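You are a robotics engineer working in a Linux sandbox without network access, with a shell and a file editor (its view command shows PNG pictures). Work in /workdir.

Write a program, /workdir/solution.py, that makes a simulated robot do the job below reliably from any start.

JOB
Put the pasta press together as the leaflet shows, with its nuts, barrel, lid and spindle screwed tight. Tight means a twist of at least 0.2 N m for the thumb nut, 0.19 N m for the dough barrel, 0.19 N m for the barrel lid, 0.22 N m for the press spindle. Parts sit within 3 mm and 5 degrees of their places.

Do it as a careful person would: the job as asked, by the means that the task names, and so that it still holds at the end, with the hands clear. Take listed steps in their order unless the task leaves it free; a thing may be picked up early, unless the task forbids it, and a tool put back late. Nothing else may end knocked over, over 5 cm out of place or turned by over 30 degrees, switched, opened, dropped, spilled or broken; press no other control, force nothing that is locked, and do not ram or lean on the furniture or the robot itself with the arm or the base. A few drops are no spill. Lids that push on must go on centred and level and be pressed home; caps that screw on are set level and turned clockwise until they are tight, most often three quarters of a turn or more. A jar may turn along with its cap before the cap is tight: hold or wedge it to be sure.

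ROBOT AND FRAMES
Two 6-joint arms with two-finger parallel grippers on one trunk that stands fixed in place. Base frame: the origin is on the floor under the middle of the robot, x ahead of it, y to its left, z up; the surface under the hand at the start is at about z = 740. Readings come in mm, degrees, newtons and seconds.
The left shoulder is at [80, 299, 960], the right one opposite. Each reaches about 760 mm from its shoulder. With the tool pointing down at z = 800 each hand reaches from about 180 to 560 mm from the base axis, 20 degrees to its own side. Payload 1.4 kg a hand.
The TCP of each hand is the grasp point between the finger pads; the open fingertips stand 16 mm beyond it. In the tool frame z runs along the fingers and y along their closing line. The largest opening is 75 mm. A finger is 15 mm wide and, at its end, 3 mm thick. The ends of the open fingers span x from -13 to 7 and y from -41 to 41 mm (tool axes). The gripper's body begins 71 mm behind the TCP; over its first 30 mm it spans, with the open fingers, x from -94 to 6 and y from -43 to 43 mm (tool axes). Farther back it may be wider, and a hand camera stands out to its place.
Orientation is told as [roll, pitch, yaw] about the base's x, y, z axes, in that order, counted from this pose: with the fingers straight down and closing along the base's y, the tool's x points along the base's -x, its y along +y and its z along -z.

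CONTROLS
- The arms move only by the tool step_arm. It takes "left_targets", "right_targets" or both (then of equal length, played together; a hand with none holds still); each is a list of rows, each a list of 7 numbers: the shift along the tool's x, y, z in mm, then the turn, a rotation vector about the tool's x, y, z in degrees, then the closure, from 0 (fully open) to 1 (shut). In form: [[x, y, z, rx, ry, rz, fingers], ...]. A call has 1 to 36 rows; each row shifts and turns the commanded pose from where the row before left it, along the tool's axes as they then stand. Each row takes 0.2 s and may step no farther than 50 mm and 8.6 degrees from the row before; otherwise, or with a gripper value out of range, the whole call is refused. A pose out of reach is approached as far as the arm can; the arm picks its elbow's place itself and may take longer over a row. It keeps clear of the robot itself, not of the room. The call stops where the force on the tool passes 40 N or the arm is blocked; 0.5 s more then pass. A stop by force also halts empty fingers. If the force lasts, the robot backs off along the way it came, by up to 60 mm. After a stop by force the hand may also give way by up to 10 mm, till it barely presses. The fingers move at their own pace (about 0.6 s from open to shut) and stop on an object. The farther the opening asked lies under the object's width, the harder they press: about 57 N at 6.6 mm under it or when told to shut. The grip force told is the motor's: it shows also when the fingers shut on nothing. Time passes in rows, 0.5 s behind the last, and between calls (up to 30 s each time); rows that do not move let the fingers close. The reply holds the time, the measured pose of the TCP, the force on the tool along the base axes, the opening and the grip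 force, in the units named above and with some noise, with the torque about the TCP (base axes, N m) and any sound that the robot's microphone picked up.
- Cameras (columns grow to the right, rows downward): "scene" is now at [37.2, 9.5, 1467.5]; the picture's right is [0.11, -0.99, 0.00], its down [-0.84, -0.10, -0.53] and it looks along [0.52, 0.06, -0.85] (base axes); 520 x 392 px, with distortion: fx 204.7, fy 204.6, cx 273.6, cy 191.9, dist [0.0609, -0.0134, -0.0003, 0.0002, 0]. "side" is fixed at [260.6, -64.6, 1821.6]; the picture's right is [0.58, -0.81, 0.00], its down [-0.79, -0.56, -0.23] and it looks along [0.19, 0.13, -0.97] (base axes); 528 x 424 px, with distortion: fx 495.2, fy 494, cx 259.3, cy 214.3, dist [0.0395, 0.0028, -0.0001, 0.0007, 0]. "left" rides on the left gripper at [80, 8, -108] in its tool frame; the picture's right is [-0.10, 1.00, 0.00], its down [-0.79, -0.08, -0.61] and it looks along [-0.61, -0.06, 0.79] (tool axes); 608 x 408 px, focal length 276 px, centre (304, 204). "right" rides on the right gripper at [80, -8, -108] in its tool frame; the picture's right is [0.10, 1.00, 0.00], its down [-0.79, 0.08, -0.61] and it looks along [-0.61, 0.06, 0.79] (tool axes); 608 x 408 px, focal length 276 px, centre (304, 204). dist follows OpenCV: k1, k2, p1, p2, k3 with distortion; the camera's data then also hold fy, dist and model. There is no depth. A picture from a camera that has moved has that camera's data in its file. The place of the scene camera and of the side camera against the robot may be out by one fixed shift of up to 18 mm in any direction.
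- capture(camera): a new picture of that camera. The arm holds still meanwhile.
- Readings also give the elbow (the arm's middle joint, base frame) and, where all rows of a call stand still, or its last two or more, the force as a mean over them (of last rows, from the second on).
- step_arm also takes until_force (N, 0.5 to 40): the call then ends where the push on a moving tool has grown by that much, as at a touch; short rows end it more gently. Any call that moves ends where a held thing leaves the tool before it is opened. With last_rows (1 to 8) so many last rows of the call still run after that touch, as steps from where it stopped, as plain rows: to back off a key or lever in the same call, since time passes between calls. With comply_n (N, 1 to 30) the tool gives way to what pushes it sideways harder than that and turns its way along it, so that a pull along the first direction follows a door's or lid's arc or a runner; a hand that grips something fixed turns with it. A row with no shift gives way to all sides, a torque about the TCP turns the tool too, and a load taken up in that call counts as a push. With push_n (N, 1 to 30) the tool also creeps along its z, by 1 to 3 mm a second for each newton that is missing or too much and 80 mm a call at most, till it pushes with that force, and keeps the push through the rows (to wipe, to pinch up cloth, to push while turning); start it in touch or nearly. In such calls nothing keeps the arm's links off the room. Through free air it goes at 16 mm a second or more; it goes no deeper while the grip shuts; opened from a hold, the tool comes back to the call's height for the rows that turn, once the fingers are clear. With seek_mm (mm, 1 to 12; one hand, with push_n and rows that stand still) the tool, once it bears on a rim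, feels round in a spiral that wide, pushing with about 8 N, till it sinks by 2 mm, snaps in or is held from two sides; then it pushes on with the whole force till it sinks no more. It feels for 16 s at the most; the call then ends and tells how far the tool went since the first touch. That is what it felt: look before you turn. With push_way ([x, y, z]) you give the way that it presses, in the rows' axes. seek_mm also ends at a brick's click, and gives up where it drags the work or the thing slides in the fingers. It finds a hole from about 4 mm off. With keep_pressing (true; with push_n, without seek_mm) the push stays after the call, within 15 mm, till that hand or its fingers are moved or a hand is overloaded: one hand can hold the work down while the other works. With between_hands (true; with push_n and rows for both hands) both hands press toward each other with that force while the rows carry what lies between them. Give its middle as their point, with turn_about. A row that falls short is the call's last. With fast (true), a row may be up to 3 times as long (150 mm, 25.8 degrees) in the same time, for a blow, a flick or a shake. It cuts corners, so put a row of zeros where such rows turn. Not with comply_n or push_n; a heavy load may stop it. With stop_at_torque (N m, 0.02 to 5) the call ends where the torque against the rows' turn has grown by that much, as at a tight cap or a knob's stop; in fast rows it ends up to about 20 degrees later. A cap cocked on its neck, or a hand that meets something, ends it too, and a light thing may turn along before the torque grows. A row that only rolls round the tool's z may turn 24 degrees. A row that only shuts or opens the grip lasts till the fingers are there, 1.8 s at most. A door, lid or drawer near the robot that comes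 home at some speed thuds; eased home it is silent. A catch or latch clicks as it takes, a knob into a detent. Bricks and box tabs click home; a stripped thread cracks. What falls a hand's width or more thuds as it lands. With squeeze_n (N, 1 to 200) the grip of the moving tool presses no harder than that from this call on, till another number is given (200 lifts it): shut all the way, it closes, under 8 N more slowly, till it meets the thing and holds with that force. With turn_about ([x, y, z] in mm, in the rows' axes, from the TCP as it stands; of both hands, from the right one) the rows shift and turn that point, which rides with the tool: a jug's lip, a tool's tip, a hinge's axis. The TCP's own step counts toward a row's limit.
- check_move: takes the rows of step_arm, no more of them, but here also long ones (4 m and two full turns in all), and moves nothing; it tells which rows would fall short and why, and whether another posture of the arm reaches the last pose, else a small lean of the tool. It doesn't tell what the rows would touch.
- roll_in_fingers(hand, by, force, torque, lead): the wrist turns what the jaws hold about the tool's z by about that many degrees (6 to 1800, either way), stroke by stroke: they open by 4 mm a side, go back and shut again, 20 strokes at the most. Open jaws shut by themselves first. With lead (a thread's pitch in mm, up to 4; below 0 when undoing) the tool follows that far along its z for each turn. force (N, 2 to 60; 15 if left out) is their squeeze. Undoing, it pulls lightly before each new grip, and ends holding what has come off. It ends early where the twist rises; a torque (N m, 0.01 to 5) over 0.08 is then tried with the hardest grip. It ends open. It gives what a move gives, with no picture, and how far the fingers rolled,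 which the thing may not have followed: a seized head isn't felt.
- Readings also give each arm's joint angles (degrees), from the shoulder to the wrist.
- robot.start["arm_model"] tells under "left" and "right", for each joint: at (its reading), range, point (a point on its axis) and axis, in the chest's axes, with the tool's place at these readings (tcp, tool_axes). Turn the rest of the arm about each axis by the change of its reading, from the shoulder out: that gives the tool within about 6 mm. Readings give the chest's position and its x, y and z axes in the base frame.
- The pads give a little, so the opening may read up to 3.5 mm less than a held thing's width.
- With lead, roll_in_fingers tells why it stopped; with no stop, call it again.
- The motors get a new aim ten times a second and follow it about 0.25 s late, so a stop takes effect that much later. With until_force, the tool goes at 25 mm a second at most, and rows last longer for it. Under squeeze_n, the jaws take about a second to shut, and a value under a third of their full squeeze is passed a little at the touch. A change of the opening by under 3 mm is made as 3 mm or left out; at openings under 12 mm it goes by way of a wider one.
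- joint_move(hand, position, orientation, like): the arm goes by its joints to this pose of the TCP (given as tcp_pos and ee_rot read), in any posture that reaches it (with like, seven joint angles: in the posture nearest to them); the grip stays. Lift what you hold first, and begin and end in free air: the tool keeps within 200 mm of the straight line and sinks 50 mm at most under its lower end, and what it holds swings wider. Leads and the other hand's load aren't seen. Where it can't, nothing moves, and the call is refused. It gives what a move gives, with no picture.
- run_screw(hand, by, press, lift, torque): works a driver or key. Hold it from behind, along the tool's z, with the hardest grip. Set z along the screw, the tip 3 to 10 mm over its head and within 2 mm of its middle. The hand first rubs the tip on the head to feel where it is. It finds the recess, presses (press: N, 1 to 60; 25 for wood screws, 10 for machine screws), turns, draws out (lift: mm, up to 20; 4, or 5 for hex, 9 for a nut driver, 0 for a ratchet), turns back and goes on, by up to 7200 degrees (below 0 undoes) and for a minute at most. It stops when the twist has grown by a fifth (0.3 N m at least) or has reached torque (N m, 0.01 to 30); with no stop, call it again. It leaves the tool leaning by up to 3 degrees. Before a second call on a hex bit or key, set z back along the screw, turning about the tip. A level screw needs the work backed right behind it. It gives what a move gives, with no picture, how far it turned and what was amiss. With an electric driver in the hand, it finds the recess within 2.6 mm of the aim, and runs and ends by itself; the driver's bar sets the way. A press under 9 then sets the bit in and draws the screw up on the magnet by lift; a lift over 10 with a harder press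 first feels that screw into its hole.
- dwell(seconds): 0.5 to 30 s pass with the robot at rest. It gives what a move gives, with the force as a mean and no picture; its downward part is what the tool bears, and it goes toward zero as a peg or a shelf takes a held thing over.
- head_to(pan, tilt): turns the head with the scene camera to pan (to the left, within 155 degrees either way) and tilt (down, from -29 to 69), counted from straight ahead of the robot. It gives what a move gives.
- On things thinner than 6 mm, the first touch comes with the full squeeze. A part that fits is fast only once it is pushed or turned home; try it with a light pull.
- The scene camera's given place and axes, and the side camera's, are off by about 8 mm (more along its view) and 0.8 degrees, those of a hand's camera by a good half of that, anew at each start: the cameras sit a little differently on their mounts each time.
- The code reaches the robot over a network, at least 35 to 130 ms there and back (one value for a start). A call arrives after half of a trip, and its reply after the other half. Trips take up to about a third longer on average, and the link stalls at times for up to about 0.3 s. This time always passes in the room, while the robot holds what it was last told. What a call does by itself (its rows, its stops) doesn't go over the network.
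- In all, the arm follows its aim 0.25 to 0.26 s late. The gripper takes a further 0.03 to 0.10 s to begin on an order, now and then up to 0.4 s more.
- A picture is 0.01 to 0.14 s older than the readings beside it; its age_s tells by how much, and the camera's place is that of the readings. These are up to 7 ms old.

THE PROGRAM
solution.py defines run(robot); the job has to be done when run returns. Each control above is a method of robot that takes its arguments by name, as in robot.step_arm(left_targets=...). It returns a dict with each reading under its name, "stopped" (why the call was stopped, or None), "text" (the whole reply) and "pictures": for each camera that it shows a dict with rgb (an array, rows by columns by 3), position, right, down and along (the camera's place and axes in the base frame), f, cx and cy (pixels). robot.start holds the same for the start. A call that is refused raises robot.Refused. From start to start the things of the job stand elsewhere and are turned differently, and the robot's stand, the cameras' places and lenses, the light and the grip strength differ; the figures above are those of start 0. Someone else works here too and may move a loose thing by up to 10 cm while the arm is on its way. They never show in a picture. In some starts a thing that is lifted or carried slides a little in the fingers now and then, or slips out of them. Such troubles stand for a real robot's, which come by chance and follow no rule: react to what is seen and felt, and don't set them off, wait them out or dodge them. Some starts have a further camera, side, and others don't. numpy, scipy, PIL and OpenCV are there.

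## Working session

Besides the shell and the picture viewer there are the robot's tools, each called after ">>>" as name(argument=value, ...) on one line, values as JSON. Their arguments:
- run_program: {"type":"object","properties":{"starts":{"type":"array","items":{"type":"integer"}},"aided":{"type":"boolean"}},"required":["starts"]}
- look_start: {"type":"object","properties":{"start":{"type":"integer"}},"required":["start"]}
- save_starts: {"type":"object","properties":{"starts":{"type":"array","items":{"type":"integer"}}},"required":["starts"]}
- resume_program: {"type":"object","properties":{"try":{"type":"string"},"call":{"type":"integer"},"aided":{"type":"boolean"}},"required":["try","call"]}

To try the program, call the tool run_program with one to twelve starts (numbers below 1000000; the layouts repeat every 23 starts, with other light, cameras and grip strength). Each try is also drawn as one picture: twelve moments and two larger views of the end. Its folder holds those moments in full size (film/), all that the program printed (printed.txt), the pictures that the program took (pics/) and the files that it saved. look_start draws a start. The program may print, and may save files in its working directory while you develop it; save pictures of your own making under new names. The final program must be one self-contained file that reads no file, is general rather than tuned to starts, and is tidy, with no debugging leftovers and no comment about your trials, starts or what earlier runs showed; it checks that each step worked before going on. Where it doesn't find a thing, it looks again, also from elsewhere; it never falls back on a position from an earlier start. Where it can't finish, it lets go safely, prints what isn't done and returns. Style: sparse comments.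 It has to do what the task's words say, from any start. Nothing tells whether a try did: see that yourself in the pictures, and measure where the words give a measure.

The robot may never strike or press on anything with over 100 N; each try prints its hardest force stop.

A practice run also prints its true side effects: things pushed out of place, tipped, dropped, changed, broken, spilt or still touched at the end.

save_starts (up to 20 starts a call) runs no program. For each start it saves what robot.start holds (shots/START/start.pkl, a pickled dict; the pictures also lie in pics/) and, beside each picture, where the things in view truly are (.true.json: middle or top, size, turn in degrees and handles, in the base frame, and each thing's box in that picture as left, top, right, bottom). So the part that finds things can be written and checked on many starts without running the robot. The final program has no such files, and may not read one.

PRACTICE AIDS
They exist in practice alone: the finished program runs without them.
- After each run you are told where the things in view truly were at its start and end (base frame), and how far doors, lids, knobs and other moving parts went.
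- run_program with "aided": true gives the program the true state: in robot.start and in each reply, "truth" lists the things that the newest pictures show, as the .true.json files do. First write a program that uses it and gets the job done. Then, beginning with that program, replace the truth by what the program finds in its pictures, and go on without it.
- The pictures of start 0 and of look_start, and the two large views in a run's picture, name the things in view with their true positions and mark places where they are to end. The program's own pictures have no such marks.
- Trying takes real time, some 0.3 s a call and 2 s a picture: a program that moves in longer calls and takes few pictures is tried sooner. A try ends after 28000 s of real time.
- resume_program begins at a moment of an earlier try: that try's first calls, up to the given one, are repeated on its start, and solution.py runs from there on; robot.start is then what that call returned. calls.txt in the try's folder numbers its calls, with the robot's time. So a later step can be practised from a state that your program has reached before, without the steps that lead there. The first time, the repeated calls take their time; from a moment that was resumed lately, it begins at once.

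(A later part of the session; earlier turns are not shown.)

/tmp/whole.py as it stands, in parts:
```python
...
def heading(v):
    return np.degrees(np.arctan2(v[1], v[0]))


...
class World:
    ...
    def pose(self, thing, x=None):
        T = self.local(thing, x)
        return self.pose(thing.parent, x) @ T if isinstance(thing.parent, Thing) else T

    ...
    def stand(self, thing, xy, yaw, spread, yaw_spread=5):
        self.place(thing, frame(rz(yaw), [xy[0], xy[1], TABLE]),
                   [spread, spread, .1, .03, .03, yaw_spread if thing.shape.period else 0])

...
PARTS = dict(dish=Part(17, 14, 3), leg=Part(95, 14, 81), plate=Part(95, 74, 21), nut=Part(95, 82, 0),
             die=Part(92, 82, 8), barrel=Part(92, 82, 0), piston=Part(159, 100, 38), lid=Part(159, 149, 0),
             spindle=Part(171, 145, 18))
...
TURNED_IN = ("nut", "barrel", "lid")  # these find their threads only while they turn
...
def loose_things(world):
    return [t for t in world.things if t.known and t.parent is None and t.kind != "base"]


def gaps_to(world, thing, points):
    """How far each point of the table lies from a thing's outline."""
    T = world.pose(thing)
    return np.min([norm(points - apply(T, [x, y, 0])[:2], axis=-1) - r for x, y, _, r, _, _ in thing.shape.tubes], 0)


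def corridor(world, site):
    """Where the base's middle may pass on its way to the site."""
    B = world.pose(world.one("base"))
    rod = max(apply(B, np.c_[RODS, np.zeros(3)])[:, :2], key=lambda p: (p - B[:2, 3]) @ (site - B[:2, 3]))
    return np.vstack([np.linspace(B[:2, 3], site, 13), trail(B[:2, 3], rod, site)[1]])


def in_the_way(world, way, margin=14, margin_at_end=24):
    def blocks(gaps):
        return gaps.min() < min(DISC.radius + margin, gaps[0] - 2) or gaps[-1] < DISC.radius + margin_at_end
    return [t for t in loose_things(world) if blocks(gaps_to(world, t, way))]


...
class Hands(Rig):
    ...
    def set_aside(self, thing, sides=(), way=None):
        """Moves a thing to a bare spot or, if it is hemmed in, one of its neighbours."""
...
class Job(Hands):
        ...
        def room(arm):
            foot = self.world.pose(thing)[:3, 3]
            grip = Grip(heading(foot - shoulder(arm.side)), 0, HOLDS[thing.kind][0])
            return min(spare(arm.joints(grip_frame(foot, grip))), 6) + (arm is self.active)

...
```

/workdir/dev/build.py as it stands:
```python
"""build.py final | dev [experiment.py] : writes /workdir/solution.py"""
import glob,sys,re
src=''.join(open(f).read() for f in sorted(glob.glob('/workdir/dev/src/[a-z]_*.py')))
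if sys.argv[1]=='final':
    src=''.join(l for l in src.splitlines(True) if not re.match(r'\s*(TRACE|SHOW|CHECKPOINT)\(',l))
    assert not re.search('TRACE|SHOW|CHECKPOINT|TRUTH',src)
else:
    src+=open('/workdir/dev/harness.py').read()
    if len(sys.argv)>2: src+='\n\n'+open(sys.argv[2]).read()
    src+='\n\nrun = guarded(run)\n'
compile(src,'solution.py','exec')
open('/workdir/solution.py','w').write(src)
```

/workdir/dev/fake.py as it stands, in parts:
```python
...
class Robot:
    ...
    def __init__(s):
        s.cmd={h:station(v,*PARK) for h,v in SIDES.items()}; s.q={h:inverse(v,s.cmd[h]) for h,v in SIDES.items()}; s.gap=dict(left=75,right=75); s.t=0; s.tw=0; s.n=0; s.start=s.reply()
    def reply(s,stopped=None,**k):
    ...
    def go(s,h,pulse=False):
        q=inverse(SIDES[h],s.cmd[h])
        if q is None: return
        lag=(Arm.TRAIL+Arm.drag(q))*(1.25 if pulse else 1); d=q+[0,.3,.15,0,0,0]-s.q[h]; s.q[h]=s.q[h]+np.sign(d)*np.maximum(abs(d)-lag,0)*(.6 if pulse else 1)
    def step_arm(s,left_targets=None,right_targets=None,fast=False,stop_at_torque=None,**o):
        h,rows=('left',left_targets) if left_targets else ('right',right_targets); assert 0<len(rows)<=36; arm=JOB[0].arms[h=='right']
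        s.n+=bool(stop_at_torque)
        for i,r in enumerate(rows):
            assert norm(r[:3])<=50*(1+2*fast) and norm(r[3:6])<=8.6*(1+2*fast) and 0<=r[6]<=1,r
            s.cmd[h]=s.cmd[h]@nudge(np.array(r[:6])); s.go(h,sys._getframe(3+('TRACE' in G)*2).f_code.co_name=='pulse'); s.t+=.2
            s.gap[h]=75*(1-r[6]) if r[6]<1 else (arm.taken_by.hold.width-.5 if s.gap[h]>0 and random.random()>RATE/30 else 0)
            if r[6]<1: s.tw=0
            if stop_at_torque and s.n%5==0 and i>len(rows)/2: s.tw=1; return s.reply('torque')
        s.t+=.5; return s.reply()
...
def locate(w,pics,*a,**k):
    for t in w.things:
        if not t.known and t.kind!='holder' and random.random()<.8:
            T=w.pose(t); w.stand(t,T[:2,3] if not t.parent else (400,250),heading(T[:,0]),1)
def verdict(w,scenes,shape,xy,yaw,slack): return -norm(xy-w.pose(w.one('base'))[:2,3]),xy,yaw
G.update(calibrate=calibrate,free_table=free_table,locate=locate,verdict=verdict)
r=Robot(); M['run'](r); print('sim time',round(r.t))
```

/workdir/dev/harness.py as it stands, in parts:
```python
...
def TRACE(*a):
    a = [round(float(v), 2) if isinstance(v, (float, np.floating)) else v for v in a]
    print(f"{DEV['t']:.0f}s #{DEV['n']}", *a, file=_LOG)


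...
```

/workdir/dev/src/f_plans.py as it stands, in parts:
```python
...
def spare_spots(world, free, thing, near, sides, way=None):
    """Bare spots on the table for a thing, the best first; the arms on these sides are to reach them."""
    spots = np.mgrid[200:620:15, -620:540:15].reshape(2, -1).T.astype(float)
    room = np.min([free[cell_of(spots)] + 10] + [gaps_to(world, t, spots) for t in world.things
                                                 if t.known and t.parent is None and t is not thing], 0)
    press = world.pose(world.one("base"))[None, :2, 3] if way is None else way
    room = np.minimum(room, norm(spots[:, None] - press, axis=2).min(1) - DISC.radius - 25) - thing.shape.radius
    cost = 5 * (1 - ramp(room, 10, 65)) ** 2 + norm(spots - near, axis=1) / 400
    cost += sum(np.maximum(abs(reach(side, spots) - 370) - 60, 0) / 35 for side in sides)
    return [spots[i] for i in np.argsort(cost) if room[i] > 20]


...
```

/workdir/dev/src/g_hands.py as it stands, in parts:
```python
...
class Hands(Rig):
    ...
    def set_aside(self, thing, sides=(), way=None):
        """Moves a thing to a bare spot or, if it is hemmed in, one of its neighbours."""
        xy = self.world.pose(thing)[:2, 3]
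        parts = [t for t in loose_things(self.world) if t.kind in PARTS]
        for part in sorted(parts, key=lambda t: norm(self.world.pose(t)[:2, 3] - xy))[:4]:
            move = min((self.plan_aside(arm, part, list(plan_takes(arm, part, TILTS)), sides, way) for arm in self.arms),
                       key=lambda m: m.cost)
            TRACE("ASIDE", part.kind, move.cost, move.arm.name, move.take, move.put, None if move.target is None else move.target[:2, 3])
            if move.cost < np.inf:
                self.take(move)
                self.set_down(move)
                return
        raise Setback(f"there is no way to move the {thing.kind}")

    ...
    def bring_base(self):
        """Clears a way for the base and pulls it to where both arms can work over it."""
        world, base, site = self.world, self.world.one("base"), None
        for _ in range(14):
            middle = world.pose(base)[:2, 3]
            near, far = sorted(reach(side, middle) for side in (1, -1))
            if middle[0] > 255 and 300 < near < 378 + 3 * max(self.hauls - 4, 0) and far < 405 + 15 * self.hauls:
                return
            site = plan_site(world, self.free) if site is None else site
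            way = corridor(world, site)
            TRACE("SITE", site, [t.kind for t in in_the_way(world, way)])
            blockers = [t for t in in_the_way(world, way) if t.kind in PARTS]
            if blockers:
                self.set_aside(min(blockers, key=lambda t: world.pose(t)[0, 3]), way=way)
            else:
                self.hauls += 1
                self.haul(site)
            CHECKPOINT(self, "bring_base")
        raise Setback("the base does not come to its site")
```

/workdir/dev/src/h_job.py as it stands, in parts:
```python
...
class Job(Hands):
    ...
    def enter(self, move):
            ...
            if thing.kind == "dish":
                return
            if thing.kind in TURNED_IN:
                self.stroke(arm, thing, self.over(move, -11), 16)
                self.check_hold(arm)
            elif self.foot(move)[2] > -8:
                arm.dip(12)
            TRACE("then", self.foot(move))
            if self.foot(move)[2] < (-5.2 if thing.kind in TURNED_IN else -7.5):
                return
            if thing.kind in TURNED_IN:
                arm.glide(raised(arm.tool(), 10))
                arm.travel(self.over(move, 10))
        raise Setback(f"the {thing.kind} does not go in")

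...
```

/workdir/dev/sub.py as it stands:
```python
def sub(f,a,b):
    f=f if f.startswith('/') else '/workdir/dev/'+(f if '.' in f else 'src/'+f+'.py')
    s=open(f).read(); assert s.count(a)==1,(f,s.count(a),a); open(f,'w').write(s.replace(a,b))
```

```bash
cd /workdir/dev; cat > e.py <<'EOF'
from sub import sub
sub('f_plans','''    return [spots[i] for i in np.argsort(cost) if room[i] > 20]''','''    return [spots[i] for i in np.argsort(cost) if room[i] > 20 and (thing.parent or norm(spots[i] - near) > 40)]''')
sub('g_hands','''        parts = [t for t in loose_things(self.world) if t.kind in PARTS]
        for part in sorted(parts, key=lambda t: norm(self.world.pose(t)[:2, 3] - xy))[:4]:
''','''        near = [t for t in loose_things(self.world)
                if t.kind in PARTS and t is not thing and gaps_to(self.world, t, xy) < thing.shape.radius + 90]
        for part in [thing] + sorted(near, key=lambda t: gaps_to(self.world, t, xy)):
''')
sub('g_hands','''            if middle[0] > 255 and 300 < near < 378 + 3 * max(self.hauls - 4, 0) and far < 405 + 15 * self.hauls:
                return
            site = plan_site(world, self.free) if site is None else site
            way = corridor(world, site)
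            TRACE("SITE", site, [t.kind for t in in_the_way(world, way)])
            blockers = [t for t in in_the_way(world, way) if t.kind in PARTS]
            if blockers:
                self.set_aside(min(blockers, key=lambda t: world.pose(t)[0, 3]), way=way)
            else:
''','''            there = middle[0] > 255 and 300 < near < 378 + 3 * max(self.hauls - 4, 0) and far < 405 + 15 * self.hauls
            if site is None and not there:
                site = plan_site(world, self.free)
            way = middle[None] if there else corridor(world, site)
            blockers = [t for t in in_the_way(world, way, margin_at_end=16 if there else 24) if t.kind in PARTS]
            TRACE("SITE", site, there, [t.kind for t in blockers])
            if blockers:
                self.set_aside(min(blockers, key=lambda t: world.pose(t)[0, 3]), way=way)
            elif there:
                return
            else:
''')
sub('h_job','(-5.2 if thing.kind in TURNED_IN else -7.5)','(-5 if thing.kind in TURNED_IN else -7.5)')
sub('fake.py','''d=q+[0,.3,.15,0,0,0]-s.q[h];''','''d=q+[0,.3+.4*s.turning,.15,0,0,0]-s.q[h];''')
sub('fake.py','''s.n+=bool(stop_at_torque)''','''s.n+=bool(stop_at_torque); s.turning=bool(stop_at_torque)''')
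sub('fake.py','''s.tw=0; s.n=0;''','''s.tw=0; s.n=0; s.turning=0;''')
sub('fake.py','''T=w.pose(t); w.stand(t,T[:2,3] if not t.parent else (400,250),heading(T[:,0]),1)''','''T=w.pose(t); w.stand(t,SITE[-1]+np.random.normal(size=2)*8 if t.kind=='base' and SITE and norm(SITE[-1]-T[:2,3])<90 else T[:2,3] if not t.parent else (400,250),heading(T[:,0]),1)''')
sub('fake.py','''G.update(calibrate''','''SITE=[]; _ps=plan_site
def plan_site(*a): SITE.append(_ps(*a)); return SITE[-1]
G.update(plan_site=plan_site,calibrate''')
EOF
python e.py; python build.py dev; (for l in 8 4 14 6 9; do python fake.py $l 2>&1 | tail -3 | tr '\n' ' '; echo $l; done & for l in 11 13 16 17 18 20; do python fake.py $l 2>&1 | tail -3| tr '\n' ' '; echo $l; done; wait)
```

```text
The pasta press is put together. sim time 833 8
The pasta press is put together. sim time 888 11
The pasta press is put together. sim time 893 4
The pasta press is put together. sim time 807 13
The pasta press is put together. sim time 826 16
The pasta press is put together. sim time 939 14
The pasta press is put together. sim time 841 17
The pasta press is put together. sim time 837 6
The pasta press is put together. sim time 712 18
The pasta press is put together. sim time 894 9
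The pasta press is put together. sim time 842 20
```

>>> run_program(starts=[47,50,52,54,55,57,59,60,62,63,64,66], aided=true)

```text
start 47: the program ran to its end; ended at 1461 s after 773 calls; force stops 0; side effects: none; picture: runs/035_start47/film.png
truly, at the start (base frame, mm): pasta press base middle [428.0, -169.0, 787.0], turned 2.0 degrees; pasta dish middle [258.0, -55.0, 753.0], turned -100.0 degrees; three-armed plate middle [618.0, -318.0, 749.0], turned -108.0 degrees; wooden leg middle [484.0, -345.0, 770.0], turned 168.0 degrees; wooden leg middle [419.0, -489.0, 770.0], turned -131.0 degrees; wooden leg middle [628.0, -467.0, 770.0], turned 142.0 degrees; pasta die middle [504.0, 79.0, 749.0], turned 63.0 degrees; dough piston middle [410.0, 151.0, 761.0], turned -11.0 degrees; dough barrel middle [610.0, -57.0, 778.0], turned -4.0 degrees; barrel lid middle [644.0, 109.0, 751.0], turned -143.0 degrees; press spindle middle [631.0, -543.0, 767.0], turned 50.0 degrees; thumb nut middle [324.0, -301.0, 747.0], turned 99.0 degrees; thumb nut middle [432.0, -360.0, 747.0], turned 115.0 degrees; thumb nut middle [452.0, -411.0, 747.0], turned 102.0 degrees; spindle holder middle [525.0, -465.0, 755.0], turned -90.0 degrees
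truly, at the end (base frame, mm): pasta press base middle [278.0, -36.0, 787.0], turned -27.0 degrees; pasta dish middle [278.0, -35.0, 767.0], turned -159.0 degrees; three-armed plate middle [287.0, -50.0, 823.0], turned -147.0 degrees; wooden leg middle [314.0, -90.0, 784.0], turned 149.0 degrees; wooden leg middle [212.0, -39.0, 784.0], turned -132.0 degrees; wooden leg middle [309.0, 23.0, 784.0], turned 171.0 degrees; pasta die middle [278.0, -36.0, 831.0], turned -34.0 degrees; dough piston middle [278.0, -36.0, 861.0], turned -110.0 degrees; dough barrel middle [278.0, -36.0, 861.0], turned 7.0 degrees; barrel lid middle [278.0, -36.0, 900.0], turned 176.0 degrees; press spindle middle [278.0, -36.0, 912.0], turned 10.0 degrees; thumb nut middle [308.0, 23.0, 829.0], turned 111.0 degrees; thumb nut middle [314.0, -91.0, 829.0], turned 127.0 degrees; thumb nut middle [212.0, -39.0, 829.0], turned 108.0 degrees; spindle holder middle [525.0, -465.0, 755.0], turned -90.0 degrees; small reamer cone middle [565.0, -645.0, 760.0], turned -90.0 degrees
Setback: the barrel is not where it was
Setback: the spindle does not sit right
Setback: the spindle does not sit right
The pasta press is put together.

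start 50: the program ran to its end; ended at 1700 s after 988 calls; force stops 0; side effects: none; picture: runs/035_start50/film.png
truly, at the start (base frame, mm): pasta press base middle [503.0, 20.0, 787.0], turned -101.0 degrees; pasta dish middle [485.0, 428.0, 753.0], turned -136.0 degrees; three-armed plate middle [630.0, -168.0, 749.0], turned -86.0 degrees; wooden leg middle [610.0, -356.0, 770.0], turned -138.0 degrees; wooden leg middle [367.0, 28.0, 770.0], turned -6.0 degrees; wooden leg middle [310.0, -7.0, 770.0], turned -24.0 degrees; pasta die middle [271.0, 56.0, 749.0], turned 101.0 degrees; dough piston middle [409.0, 219.0, 761.0], turned -26.0 degrees; dough barrel middle [676.0, -6.0, 778.0], turned 144.0 degrees; barrel lid middle [592.0, 250.0, 751.0], turned 92.0 degrees; press spindle middle [457.0, -156.0, 767.0], turned 115.0 degrees; thumb nut middle [528.0, -156.0, 747.0], turned -43.0 degrees; thumb nut middle [515.0, -404.0, 747.0], turned 16.0 degrees; thumb nut middle [242.0, -180.0, 747.0], turned 38.0 degrees; spindle holder middle [525.0, -315.0, 755.0], turned -90.0 degrees; small reamer cone middle [565.0, -495.0, 760.0], turned -90.0 degrees
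truly, at the end (base frame, mm): pasta press base middle [297.0, 24.0, 787.0], turned -157.0 degrees; pasta dish middle [297.0, 24.0, 767.0], turned 160.0 degrees; three-armed plate middle [308.0, 38.0, 823.0], turned -37.0 degrees; wooden leg middle [323.0, -37.0, 784.0], turned -111.0 degrees; wooden leg middle [232.0, 32.0, 784.0], turned -15.0 degrees; wooden leg middle [336.0, 77.0, 784.0], turned -39.0 degrees; pasta die middle [298.0, 24.0, 831.0], turned 70.0 degrees; dough piston middle [298.0, 24.0, 861.0], turned -82.0 degrees; dough barrel middle [298.0, 25.0, 861.0], turned -157.0 degrees; barrel lid middle [298.0, 25.0, 900.0], turned 96.0 degrees; press spindle middle [298.0, 25.0, 912.0], turned -163.0 degrees; thumb nut middle [232.0, 32.0, 829.0], turned 31.0 degrees; thumb nut middle [324.0, -36.0, 829.0], turned 79.0 degrees; thumb nut middle [337.0, 77.0, 829.0], turned 42.0 degrees; fine juice sieve middle [500.0, -635.0, 753.0], turned -90.0 degrees; small reamer cone middle [565.0, -495.0, 760.0], turned -90.0 degrees
Setback: not found: dish
Setback: the right arm was stopped: stopped in row 4 (right hand): the held thing left the tool; the commanded pose is now the measured one
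Setback: the left arm was stopped: stopped in row 4 (left hand): the held thing left the tool; the commanded pose is now the measured one
The pasta press is put together.

start 52: the program ran to its end; ended at 1955 s after 1292 calls; force stops 0; side effects: pp nut1 is still touched; picture: runs/035_start52/film.png
truly, at the start (base frame, mm): pasta press base middle [578.0, -135.0, 787.0], turned -4.0 degrees; pasta dish middle [445.0, 87.0, 753.0], turned 116.0 degrees; three-armed plate middle [644.0, -339.0, 749.0], turned -95.0 degrees; wooden leg middle [541.0, -326.0, 770.0], turned 66.0 degrees; wooden leg middle [449.0, -58.0, 770.0], turned -70.0 degrees; wooden leg middle [437.0, -472.0, 770.0], turned -74.0 degrees; pasta die middle [499.0, 226.0, 749.0], turned 27.0 degrees; dough piston middle [669.0, 122.0, 761.0], turned -135.0 degrees; dough barrel middle [604.0, 15.0, 778.0], turned -60.0 degrees; barrel lid middle [663.0, 216.0, 751.0], turned 177.0 degrees; press spindle middle [484.0, -359.0, 767.0], turned 88.0 degrees; thumb nut middle [316.0, -170.0, 747.0], turned 54.0 degrees; thumb nut middle [396.0, -132.0, 747.0], turned -75.0 degrees; thumb nut middle [403.0, -321.0, 747.0], turned -147.0 degrees; spindle holder middle [525.0, -465.0, 755.0], turned -90.0 degrees
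truly, at the end (base frame, mm): pasta press base middle [286.0, -39.0, 787.0], turned -86.0 degrees; pasta dish middle [286.0, -39.0, 767.0], turned 94.0 degrees; three-armed plate middle [303.0, -38.0, 823.0], turned -86.0 degrees; wooden leg middle [351.0, -35.0, 784.0], turned 100.0 degrees; wooden leg middle [249.0, 15.0, 784.0], turned -46.0 degrees; wooden leg middle [256.0, -99.0, 784.0], turned -6.0 degrees; pasta die middle [499.0, 226.0, 749.0], turned 27.0 degrees; dough piston middle [669.0, 122.0, 761.0], turned -135.0 degrees; dough barrel middle [604.0, 15.0, 778.0], turned -60.0 degrees; barrel lid middle [663.0, 216.0, 751.0], turned 177.0 degrees; press spindle middle [484.0, -359.0, 767.0], turned 88.0 degrees; thumb nut middle [249.0, 16.0, 829.0], turned 135.0 degrees; thumb nut middle [257.0, -98.0, 829.0], turned 157.0 degrees; thumb nut middle [352.0, -35.0, 829.0], turned -46.0 degrees
Setback: the nut is not where it was
Setback: the right arm was stopped: stopped in row 26 (right hand): the held thing left the tool; the commanded pose is now the measured one
Setback: the nut does not go in
Setback: the nut does not go in
Setback: the nut does not go in
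Setback: the right arm was stopped: stopped in row 11 (right hand): the held thing left the tool; the commanded pose is now the measured one
Setback: the nut is not where it was
Setback: the fingers missed the nut
CRASH ^^^^^^^^^^^^^^^^^^^^^^^^^^^^^^^^^^^^^^^^^^
  File "solution.py", line 1933, in _traced_call
    raise RuntimeError("TIME CAP")
RuntimeError: TIME CAP

start 54: the program ran to its end; ended at 1231 s after 695 calls; force stops 0; side effects: none; picture: runs/035_start54/film.png
truly, at the start (base frame, mm): pasta press base middle [524.0, 17.0, 787.0], turned -97.0 degrees; pasta dish middle [563.0, 195.0, 753.0], turned -77.0 degrees; three-armed plate middle [669.0, -167.0, 749.0], turned -91.0 degrees; wooden leg middle [532.0, -178.0, 770.0], turned -55.0 degrees; wooden leg middle [353.0, -47.0, 770.0], turned -172.0 degrees; wooden leg middle [305.0, -102.0, 770.0], turned 97.0 degrees; pasta die middle [709.0, 197.0, 749.0], turned 11.0 degrees; dough piston middle [411.0, 196.0, 761.0], turned -15.0 degrees; dough barrel middle [697.0, 91.0, 778.0], turned 22.0 degrees; barrel lid middle [569.0, 321.0, 751.0], turned -44.0 degrees; press spindle middle [793.0, -281.0, 767.0], turned -89.0 degrees; thumb nut middle [534.0, -115.0, 747.0], turned 156.0 degrees; thumb nut middle [492.0, -284.0, 747.0], turned -57.0 degrees; thumb nut middle [387.0, -322.0, 747.0], turned -81.0 degrees; spindle holder middle [575.0, -315.0, 755.0], turned -90.0 degrees; fine juice sieve middle [550.0, -635.0, 753.0], turned -90.0 degrees
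truly, at the end (base frame, mm): pasta press base middle [289.0, 20.0, 787.0], turned 150.0 degrees; pasta dish middle [288.0, 21.0, 767.0], turned -124.0 degrees; three-armed plate middle [306.0, 21.0, 823.0], turned -90.0 degrees; wooden leg middle [256.0, -37.0, 784.0], turned -17.0 degrees; wooden leg middle [256.0, 77.0, 784.0], turned -152.0 degrees; wooden leg middle [355.0, 20.0, 784.0], turned 114.0 degrees; pasta die middle [290.0, 21.0, 831.0], turned -32.0 degrees; dough piston middle [289.0, 20.0, 861.0], turned -44.0 degrees; dough barrel middle [289.0, 21.0, 861.0], turned 44.0 degrees; barrel lid middle [289.0, 21.0, 900.0], turned -128.0 degrees; press spindle middle [392.0, -146.0, 768.0], turned -62.0 degrees; thumb nut middle [256.0, -37.0, 829.0], turned 140.0 degrees; thumb nut middle [257.0, 78.0, 829.0], turned 35.0 degrees; thumb nut middle [355.0, 20.0, 829.0], turned -7.0 degrees; spindle holder middle [575.0, -315.0, 755.0], turned -90.0 degrees; small reamer cone middle [615.0, -495.0, 760.0], turned -90.0 degrees
Setback: no posture comes near the goal
Setback: no posture comes near the goal
Setback: no posture comes near the goal
Setback: no posture comes near the goal
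Setback: no posture comes near the goal
Setback: no posture comes near the goal
Setback: no posture comes near the goal
Stopping: too many setbacks
Setback: no posture comes near the goal
Setback: no posture comes near the goal
Setback: no posture comes near the goal
Not done: spindle

start 55: the program ran to its end; ended at 1495 s after 813 calls; force stops 0; side effects: none; picture: runs/035_start55/film.png
truly, at the start (base frame, mm): pasta press base middle [559.0, 28.0, 787.0], turned -86.0 degrees; pasta dish middle [455.0, 199.0, 753.0], turned 104.0 degrees; three-armed plate middle [652.0, -152.0, 749.0], turned -90.0 degrees; wooden leg middle [489.0, -173.0, 770.0], turned 34.0 degrees; wooden leg middle [628.0, -260.0, 770.0], turned 122.0 degrees; wooden leg middle [340.0, 50.0, 770.0], turned -91.0 degrees; pasta die middle [272.0, 91.0, 749.0], turned -42.0 degrees; dough piston middle [579.0, 219.0, 761.0], turned -116.0 degrees; dough barrel middle [707.0, 366.0, 778.0], turned 105.0 degrees; barrel lid middle [441.0, 332.0, 751.0], turned -53.0 degrees; press spindle middle [462.0, -273.0, 767.0], turned 120.0 degrees; thumb nut middle [444.0, -384.0, 747.0], turned -100.0 degrees; thumb nut middle [411.0, 45.0, 747.0], turned 131.0 degrees; thumb nut middle [490.0, -95.0, 747.0], turned 152.0 degrees; spindle holder middle [525.0, -315.0, 755.0], turned -90.0 degrees; small reamer cone middle [565.0, -495.0, 760.0], turned -90.0 degrees
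truly, at the end (base frame, mm): pasta press base middle [292.0, 29.0, 787.0], turned 19.0 degrees; pasta dish middle [291.0, 30.0, 767.0], turned 52.0 degrees; three-armed plate middle [309.0, 26.0, 823.0], turned -101.0 degrees; wooden leg middle [249.0, -21.0, 784.0], turned 74.0 degrees; wooden leg middle [271.0, 91.0, 784.0], turned -168.0 degrees; wooden leg middle [356.0, 16.0, 784.0], turned -95.0 degrees; pasta die middle [292.0, 29.0, 831.0], turned -49.0 degrees; dough piston middle [292.0, 30.0, 861.0], turned -157.0 degrees; dough barrel middle [292.0, 29.0, 861.0], turned 120.0 degrees; barrel lid middle [292.0, 29.0, 900.0], turned -39.0 degrees; press spindle middle [292.0, 29.0, 912.0], turned -129.0 degrees; thumb nut middle [271.0, 92.0, 829.0], turned 17.0 degrees; thumb nut middle [357.0, 16.0, 829.0], turned 175.0 degrees; thumb nut middle [249.0, -21.0, 829.0], turned -96.0 degrees; fine juice sieve middle [500.0, -635.0, 753.0], turned -90.0 degrees; small reamer cone middle [565.0, -495.0, 760.0], turned -90.0 degrees
Setback: the dish is not where it was
Setback: the dish is not where it was
The pasta press is put together.

start 57: the program ran to its end; ended at 1954 s after 1208 calls; force stops 0; side effects: pp spindle is still touched; picture: runs/035_start57/film.png
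truly, at the start (base frame, mm): pasta press base middle [618.0, 3.0, 787.0], turned -177.0 degrees; pasta dish middle [418.0, 202.0, 753.0], turned 129.0 degrees; three-armed plate middle [530.0, -203.0, 749.0], turned -90.0 degrees; wooden leg middle [734.0, -332.0, 770.0], turned 74.0 degrees; wooden leg middle [420.0, -115.0, 770.0], turned -172.0 degrees; wooden leg middle [387.0, -312.0, 770.0], turned 81.0 degrees; pasta die middle [468.0, 65.0, 749.0], turned -164.0 degrees; dough piston middle [362.0, 19.0, 761.0], turned -109.0 degrees; dough barrel middle [666.0, 184.0, 778.0], turned 25.0 degrees; barrel lid middle [611.0, 339.0, 751.0], turned -161.0 degrees; press spindle middle [449.0, -384.0, 767.0], turned 32.0 degrees; thumb nut middle [299.0, -66.0, 747.0], turned -61.0 degrees; thumb nut middle [380.0, -54.0, 747.0], turned 57.0 degrees; thumb nut middle [489.0, -57.0, 747.0], turned -153.0 degrees; spindle holder middle [525.0, -365.0, 755.0], turned -90.0 degrees
truly, at the end (base frame, mm): pasta press base middle [314.0, 62.0, 787.0], turned -147.0 degrees; pasta dish middle [314.0, 63.0, 767.0], turned 64.0 degrees; three-armed plate middle [322.0, 78.0, 823.0], turned -28.0 degrees; wooden leg middle [344.0, 121.0, 784.0], turned 128.0 degrees; wooden leg middle [349.0, 7.0, 784.0], turned 180.0 degrees; wooden leg middle [247.0, 59.0, 784.0], turned 129.0 degrees; pasta die middle [315.0, 62.0, 831.0], turned 145.0 degrees; dough piston middle [315.0, 63.0, 861.0], turned -100.0 degrees; dough barrel middle [314.0, 63.0, 861.0], turned 49.0 degrees; barrel lid middle [314.0, 63.0, 900.0], turned -141.0 degrees; press spindle middle [314.0, 63.0, 917.0], turned -133.0 degrees; thumb nut middle [344.0, 121.0, 829.0], turned 53.0 degrees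; thumb nut middle [350.0, 7.0, 829.0], turned 80.0 degrees; thumb nut middle [248.0, 59.0, 829.0], turned -89.0 degrees; spindle holder middle [525.0, -365.0, 755.0], turned -90.0 degrees; fine juice sieve middle [500.0, -685.0, 753.0], turned -90.0 degrees
Setback: the barrel does not go in
Setback: the base is not where it was
CRASH ^^^^^^^^^^^^^^^^^^^^^^^^^^^^^^^^^^^^^^^^^^
  File "solution.py", line 1933, in _traced_call
    raise RuntimeError("TIME CAP")
RuntimeError: TIME CAP

start 59: the program ran to its end; ended at 1954 s after 1003 calls; force stops 0; side effects: none; picture: runs/035_start59/film.png
truly, at the start (base frame, mm): pasta press base middle [508.0, 67.0, 787.0], turned -89.0 degrees; pasta dish middle [555.0, 233.0, 753.0], turned 9.0 degrees; three-armed plate middle [551.0, -122.0, 749.0], turned -78.0 degrees; wooden leg middle [458.0, -371.0, 770.0], turned 64.0 degrees; wooden leg middle [453.0, 208.0, 770.0], turned -103.0 degrees; wooden leg middle [344.0, -103.0, 770.0], turned -62.0 degrees; pasta die middle [393.0, 433.0, 749.0], turned 2.0 degrees; dough piston middle [360.0, 292.0, 761.0], turned 23.0 degrees; dough barrel middle [267.0, 145.0, 778.0], turned 19.0 degrees; barrel lid middle [643.0, 355.0, 751.0], turned 15.0 degrees; press spindle middle [410.0, -197.0, 767.0], turned -24.0 degrees; thumb nut middle [643.0, -284.0, 747.0], turned -13.0 degrees; thumb nut middle [333.0, 22.0, 747.0], turned -125.0 degrees; thumb nut middle [430.0, -103.0, 747.0], turned -87.0 degrees; fine juice sieve middle [500.0, -585.0, 753.0], turned -90.0 degrees; small reamer cone middle [565.0, -445.0, 760.0], turned -90.0 degrees
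truly, at the end (base frame, mm): pasta press base middle [282.0, 46.0, 787.0], turned -56.0 degrees; pasta dish middle [282.0, 46.0, 767.0], turned -26.0 degrees; three-armed plate middle [296.0, 55.0, 823.0], turned -56.0 degrees; wooden leg middle [336.0, 82.0, 784.0], turned 111.0 degrees; wooden leg middle [287.0, -20.0, 784.0], turned -157.0 degrees; wooden leg middle [222.0, 75.0, 784.0], turned -78.0 degrees; pasta die middle [283.0, 45.0, 831.0], turned -83.0 degrees; dough piston middle [360.0, 292.0, 761.0], turned 23.0 degrees; dough barrel middle [283.0, 46.0, 865.0], turned -101.0 degrees; barrel lid middle [643.0, 355.0, 751.0], turned 15.0 degrees; press spindle middle [410.0, -197.0, 767.0], turned -24.0 degrees; thumb nut middle [337.0, 83.0, 829.0], turned 77.0 degrees; thumb nut middle [287.0, -20.0, 829.0], turned -102.0 degrees; thumb nut middle [223.0, 75.0, 829.0], turned -24.0 degrees; fine juice sieve middle [500.0, -585.0, 753.0], turned -90.0 degrees; small reamer cone middle [565.0, -445.0, 760.0], turned -90.0 degrees
Setback: the right arm was stopped: stopped in row 5 (right hand): the held thing left the tool; the commanded pose is now the measured one
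Setback: the fingers missed the barrel
Setback: the barrel was not found
Setback: the barrel was not found
Setback: the barrel was not found
Setback: the barrel was not found
Setback: the barrel was not found
CRASH ^^^^^^^^^^^^^^^^^^^^^^^^^^^^^^^^^^^^^^^^^^
  File "solution.py", line 1933, in _traced_call
    raise RuntimeError("TIME CAP")
RuntimeError: TIME CAP

start 60: the program ran to its end; ended at 1404 s after 734 calls; force stops 0; side effects: none; picture: runs/035_start60/film.png
truly, at the start (base frame, mm): pasta press base middle [520.0, 70.0, 787.0], turned -90.0 degrees; pasta dish middle [347.0, 97.0, 753.0], turned 19.0 degrees; three-armed plate middle [634.0, -143.0, 749.0], turned -90.0 degrees; wooden leg middle [612.0, 231.0, 770.0], turned -70.0 degrees; wooden leg middle [516.0, -171.0, 770.0], turned -106.0 degrees; wooden leg middle [427.0, -259.0, 770.0], turned -135.0 degrees; pasta die middle [381.0, 415.0, 749.0], turned 53.0 degrees; dough piston middle [239.0, 199.0, 761.0], turned -24.0 degrees; dough barrel middle [664.0, 46.0, 778.0], turned 38.0 degrees; barrel lid middle [471.0, 426.0, 751.0], turned 5.0 degrees; press spindle middle [418.0, -81.0, 767.0], turned -23.0 degrees; thumb nut middle [261.0, -95.0, 747.0], turned -99.0 degrees; thumb nut middle [322.0, -2.0, 747.0], turned 10.0 degrees; thumb nut middle [515.0, -54.0, 747.0], turned -170.0 degrees; spindle holder middle [525.0, -265.0, 755.0], turned -90.0 degrees; small reamer cone middle [565.0, -445.0, 760.0], turned -90.0 degrees
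truly, at the end (base frame, mm): pasta press base middle [306.0, 41.0, 787.0], turned -55.0 degrees; pasta dish middle [306.0, 40.0, 767.0], turned -3.0 degrees; three-armed plate middle [320.0, 51.0, 823.0], turned -54.0 degrees; wooden leg middle [359.0, 80.0, 784.0], turned -103.0 degrees; wooden leg middle [245.0, 68.0, 784.0], turned -69.0 degrees; wooden leg middle [312.0, -25.0, 784.0], turned -94.0 degrees; pasta die middle [306.0, 41.0, 831.0], turned -16.0 degrees; dough piston middle [305.0, 42.0, 861.0], turned 7.0 degrees; dough barrel middle [306.0, 41.0, 861.0], turned 77.0 degrees; barrel lid middle [306.0, 41.0, 900.0], turned 4.0 degrees; press spindle middle [306.0, 41.0, 912.0], turned -49.0 degrees; thumb nut middle [246.0, 69.0, 829.0], turned -108.0 degrees; thumb nut middle [359.0, 80.0, 829.0], turned 55.0 degrees; thumb nut middle [312.0, -24.0, 829.0], turned 144.0 degrees; fine juice sieve middle [500.0, -585.0, 753.0], turned -90.0 degrees; small reamer cone middle [565.0, -445.0, 760.0], turned -90.0 degrees
The pasta press is put together.

start 62: the program ran to its end; ended at 1661 s after 869 calls; force stops 0; side effects: none; picture: runs/035_start62/film.png
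truly, at the start (base frame, mm): pasta press base middle [520.0, -130.0, 787.0], turned -90.0 degrees; pasta dish middle [416.0, 48.0, 753.0], turned -100.0 degrees; three-armed plate middle [647.0, -307.0, 749.0], turned -97.0 degrees; wooden leg middle [438.0, -405.0, 770.0], turned -159.0 degrees; wooden leg middle [369.0, -93.0, 770.0], turned -163.0 degrees; wooden leg middle [649.0, -433.0, 770.0], turned 75.0 degrees; pasta die middle [469.0, 217.0, 749.0], turned -98.0 degrees; dough piston middle [662.0, -64.0, 761.0], turned -10.0 degrees; dough barrel middle [616.0, 146.0, 778.0], turned 176.0 degrees; barrel lid middle [632.0, 28.0, 751.0], turned -163.0 degrees; press spindle middle [450.0, -311.0, 767.0], turned -87.0 degrees; thumb nut middle [361.0, -307.0, 747.0], turned -166.0 degrees; thumb nut middle [374.0, -238.0, 747.0], turned -93.0 degrees; thumb nut middle [435.0, -558.0, 747.0], turned 62.0 degrees; spindle holder middle [525.0, -465.0, 755.0], turned -90.0 degrees
truly, at the end (base frame, mm): pasta press base middle [291.0, -27.0, 787.0], turned -29.0 degrees; pasta dish middle [290.0, -28.0, 767.0], turned -72.0 degrees; three-armed plate middle [299.0, -13.0, 823.0], turned -29.0 degrees; wooden leg middle [322.0, 30.0, 784.0], turned -94.0 degrees; wooden leg middle [324.0, -84.0, 784.0], turned -136.0 degrees; wooden leg middle [225.0, -29.0, 784.0], turned 172.0 degrees; pasta die middle [292.0, -28.0, 831.0], turned -143.0 degrees; dough piston middle [291.0, -29.0, 861.0], turned 17.0 degrees; dough barrel middle [291.0, -28.0, 861.0], turned 159.0 degrees; barrel lid middle [291.0, -28.0, 900.0], turned -78.0 degrees; press spindle middle [291.0, -28.0, 912.0], turned 36.0 degrees; thumb nut middle [225.0, -29.0, 829.0], turned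 -44.0 degrees; thumb nut middle [325.0, -84.0, 829.0], turned -31.0 degrees; thumb nut middle [323.0, 30.0, 829.0], turned 161.0 degrees; spindle holder middle [525.0, -465.0, 755.0], turned -90.0 degrees; small reamer cone middle [565.0, -645.0, 760.0], turned -90.0 degrees
Setback: the plate is not where it was
Setback: the barrel is not where it was
Setback: the barrel is not where it was
Setback: the barrel is not where it was
Setback: the barrel is not where it was
Setback: the barrel is not where it was
The pasta press is put together.

start 63: the program ran to its end; ended at 1953 s after 1023 calls; force stops 0; side effects: none; picture: runs/035_start63/film.png
truly, at the start (base frame, mm): pasta press base middle [521.0, -38.0, 787.0], turned -88.0 degrees; pasta dish middle [318.0, 274.0, 753.0], turned -79.0 degrees; three-armed plate middle [619.0, -214.0, 749.0], turned -87.0 degrees; wooden leg middle [469.0, -345.0, 770.0], turned 110.0 degrees; wooden leg middle [475.0, -208.0, 770.0], turned 116.0 degrees; wooden leg middle [318.0, -119.0, 770.0], turned 94.0 degrees; pasta die middle [467.0, 165.0, 749.0], turned -10.0 degrees; dough piston middle [368.0, 26.0, 761.0], turned 163.0 degrees; dough barrel middle [657.0, 186.0, 778.0], turned 53.0 degrees; barrel lid middle [497.0, 297.0, 751.0], turned 73.0 degrees; press spindle middle [628.0, -339.0, 767.0], turned 92.0 degrees; thumb nut middle [441.0, 98.0, 747.0], turned 121.0 degrees; thumb nut middle [341.0, -208.0, 747.0], turned -173.0 degrees; thumb nut middle [684.0, -401.0, 747.0], turned -47.0 degrees; small reamer cone middle [565.0, -545.0, 760.0], turned -90.0 degrees; fine juice sieve middle [500.0, -685.0, 753.0], turned -90.0 degrees
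truly, at the end (base frame, mm): pasta press base middle [292.0, -35.0, 787.0], turned -122.0 degrees; pasta dish middle [291.0, -34.0, 767.0], turned -132.0 degrees; three-armed plate middle [293.0, -18.0, 823.0], turned -2.0 degrees; wooden leg middle [294.0, 31.0, 784.0], turned 168.0 degrees; wooden leg middle [234.0, -66.0, 784.0], turned 158.0 degrees; wooden leg middle [348.0, -70.0, 784.0], turned 95.0 degrees; pasta die middle [292.0, -34.0, 831.0], turned -47.0 degrees; dough piston middle [293.0, -35.0, 861.0], turned 165.0 degrees; dough barrel middle [292.0, -35.0, 861.0], turned 65.0 degrees; barrel lid middle [292.0, -35.0, 900.0], turned 151.0 degrees; press spindle middle [732.0, -364.0, 753.0], turned 80.0 degrees; thumb nut middle [234.0, -66.0, 829.0], turned 115.0 degrees; thumb nut middle [348.0, -70.0, 829.0], turned -124.0 degrees; thumb nut middle [294.0, 31.0, 829.0], turned 23.0 degrees; fine juice sieve middle [500.0, -685.0, 753.0], turned -90.0 degrees; small reamer cone middle [565.0, -545.0, 760.0], turned -90.0 degrees
Setback: the right arm was stopped: stopped in row 5 (right hand): the held thing left the tool; the commanded pose is now the measured one
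Setback: the spindle is not where it was
Setback: the spindle was not found
Setback: the spindle was not found
Setback: the spindle was not found
Setback: the spindle was not found
Setback: the spindle was not found
CRASH ^^^^^^^^^^^^^^^^^^^^^^^^^^^^^^^^^^^^^^^^^^
  File "solution.py", line 1933, in _traced_call
    raise RuntimeError("TIME CAP")
RuntimeError: TIME CAP

start 64: the program ran to its end; ended at 1502 s after 862 calls; force stops 0; side effects: none; picture: runs/035_start64/film.png
truly, at the start (base frame, mm): pasta press base middle [483.0, -43.0, 787.0], turned -92.0 degrees; pasta dish middle [390.0, 150.0, 753.0], turned 73.0 degrees; three-armed plate middle [636.0, -227.0, 749.0], turned -92.0 degrees; wooden leg middle [634.0, -117.0, 770.0], turned 129.0 degrees; wooden leg middle [517.0, -189.0, 770.0], turned 30.0 degrees; wooden leg middle [331.0, -103.0, 770.0], turned 11.0 degrees; pasta die middle [327.0, 266.0, 749.0], turned 151.0 degrees; dough piston middle [665.0, 72.0, 761.0], turned -105.0 degrees; dough barrel middle [511.0, 302.0, 778.0], turned 13.0 degrees; barrel lid middle [634.0, 280.0, 751.0], turned 136.0 degrees; press spindle middle [429.0, -341.0, 767.0], turned -67.0 degrees; thumb nut middle [534.0, 97.0, 747.0], turned -39.0 degrees; thumb nut middle [438.0, -238.0, 747.0], turned 6.0 degrees; thumb nut middle [458.0, -428.0, 747.0], turned -171.0 degrees; spindle holder middle [525.0, -365.0, 755.0], turned -90.0 degrees
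truly, at the end (base frame, mm): pasta press base middle [296.0, 26.0, 787.0], turned 6.0 degrees; pasta dish middle [295.0, 25.0, 767.0], turned 48.0 degrees; three-armed plate middle [295.0, 43.0, 823.0], turned 6.0 degrees; wooden leg middle [289.0, 91.0, 784.0], turned 169.0 degrees; wooden leg middle [243.0, -13.0, 784.0], turned 74.0 degrees; wooden leg middle [356.0, 0.0, 784.0], turned 23.0 degrees; pasta die middle [296.0, 27.0, 831.0], turned 109.0 degrees; dough piston middle [296.0, 26.0, 861.0], turned -139.0 degrees; dough barrel middle [297.0, 27.0, 861.0], turned -49.0 degrees; barrel lid middle [297.0, 27.0, 900.0], turned 159.0 degrees; press spindle middle [297.0, 26.0, 912.0], turned 43.0 degrees; thumb nut middle [243.0, -13.0, 829.0], turned 48.0 degrees; thumb nut middle [289.0, 91.0, 829.0], turned 102.0 degrees; thumb nut middle [356.0, -1.0, 829.0], turned -88.0 degrees; spindle holder middle [525.0, -365.0, 755.0], turned -90.0 degrees; fine juice sieve middle [500.0, -685.0, 753.0], turned -90.0 degrees
Setback: the left arm was stopped: stopped in row 4 (left hand): the held thing left the tool; the commanded pose is now the measured one
Setback: the spindle is not where it was
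The pasta press is put together.

start 66: the program ran to its end; ended at 1421 s after 775 calls; force stops 0; side effects: none; picture: runs/035_start66/film.png
truly, at the start (base frame, mm): pasta press base middle [503.0, -63.0, 787.0], turned -91.0 degrees; pasta dish middle [501.0, 119.0, 753.0], turned -86.0 degrees; three-armed plate middle [625.0, -267.0, 749.0], turned 162.0 degrees; wooden leg middle [392.0, 62.0, 770.0], turned -156.0 degrees; wooden leg middle [453.0, -530.0, 770.0], turned 51.0 degrees; wooden leg middle [626.0, -119.0, 770.0], turned -94.0 degrees; pasta die middle [395.0, 186.0, 749.0], turned 4.0 degrees; dough piston middle [646.0, 65.0, 761.0], turned 86.0 degrees; dough barrel middle [330.0, -98.0, 778.0], turned 42.0 degrees; barrel lid middle [598.0, 286.0, 751.0], turned -100.0 degrees; press spindle middle [480.0, -201.0, 767.0], turned -53.0 degrees; thumb nut middle [322.0, -261.0, 747.0], turned -17.0 degrees; thumb nut middle [393.0, -364.0, 747.0], turned 167.0 degrees; thumb nut middle [591.0, -388.0, 747.0], turned -111.0 degrees; spindle holder middle [525.0, -415.0, 755.0], turned -90.0 degrees; small reamer cone middle [565.0, -595.0, 760.0], turned -90.0 degrees
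truly, at the end (base frame, mm): pasta press base middle [297.0, -31.0, 787.0], turned -139.0 degrees; pasta dish middle [296.0, -30.0, 767.0], turned -143.0 degrees; three-armed plate middle [309.0, -43.0, 823.0], turned -139.0 degrees; wooden leg middle [319.0, 32.0, 784.0], turned -166.0 degrees; wooden leg middle [232.0, -43.0, 784.0], turned 139.0 degrees; wooden leg middle [340.0, -81.0, 784.0], turned -72.0 degrees; pasta die middle [298.0, -30.0, 831.0], turned -33.0 degrees; dough piston middle [299.0, -30.0, 861.0], turned 54.0 degrees; dough barrel middle [298.0, -30.0, 861.0], turned 99.0 degrees; barrel lid middle [298.0, -30.0, 900.0], turned -82.0 degrees; press spindle middle [298.0, -30.0, 912.0], turned 42.0 degrees; thumb nut middle [232.0, -43.0, 829.0], turned 67.0 degrees; thumb nut middle [340.0, -81.0, 829.0], turned -104.0 degrees; thumb nut middle [319.0, 32.0, 829.0], turned -12.0 degrees; spindle holder middle [525.0, -415.0, 755.0], turned -90.0 degrees; small reamer cone middle [565.0, -595.0, 760.0], turned -90.0 degrees
Setback: the barrel is not where it was
The pasta press is put together.
```

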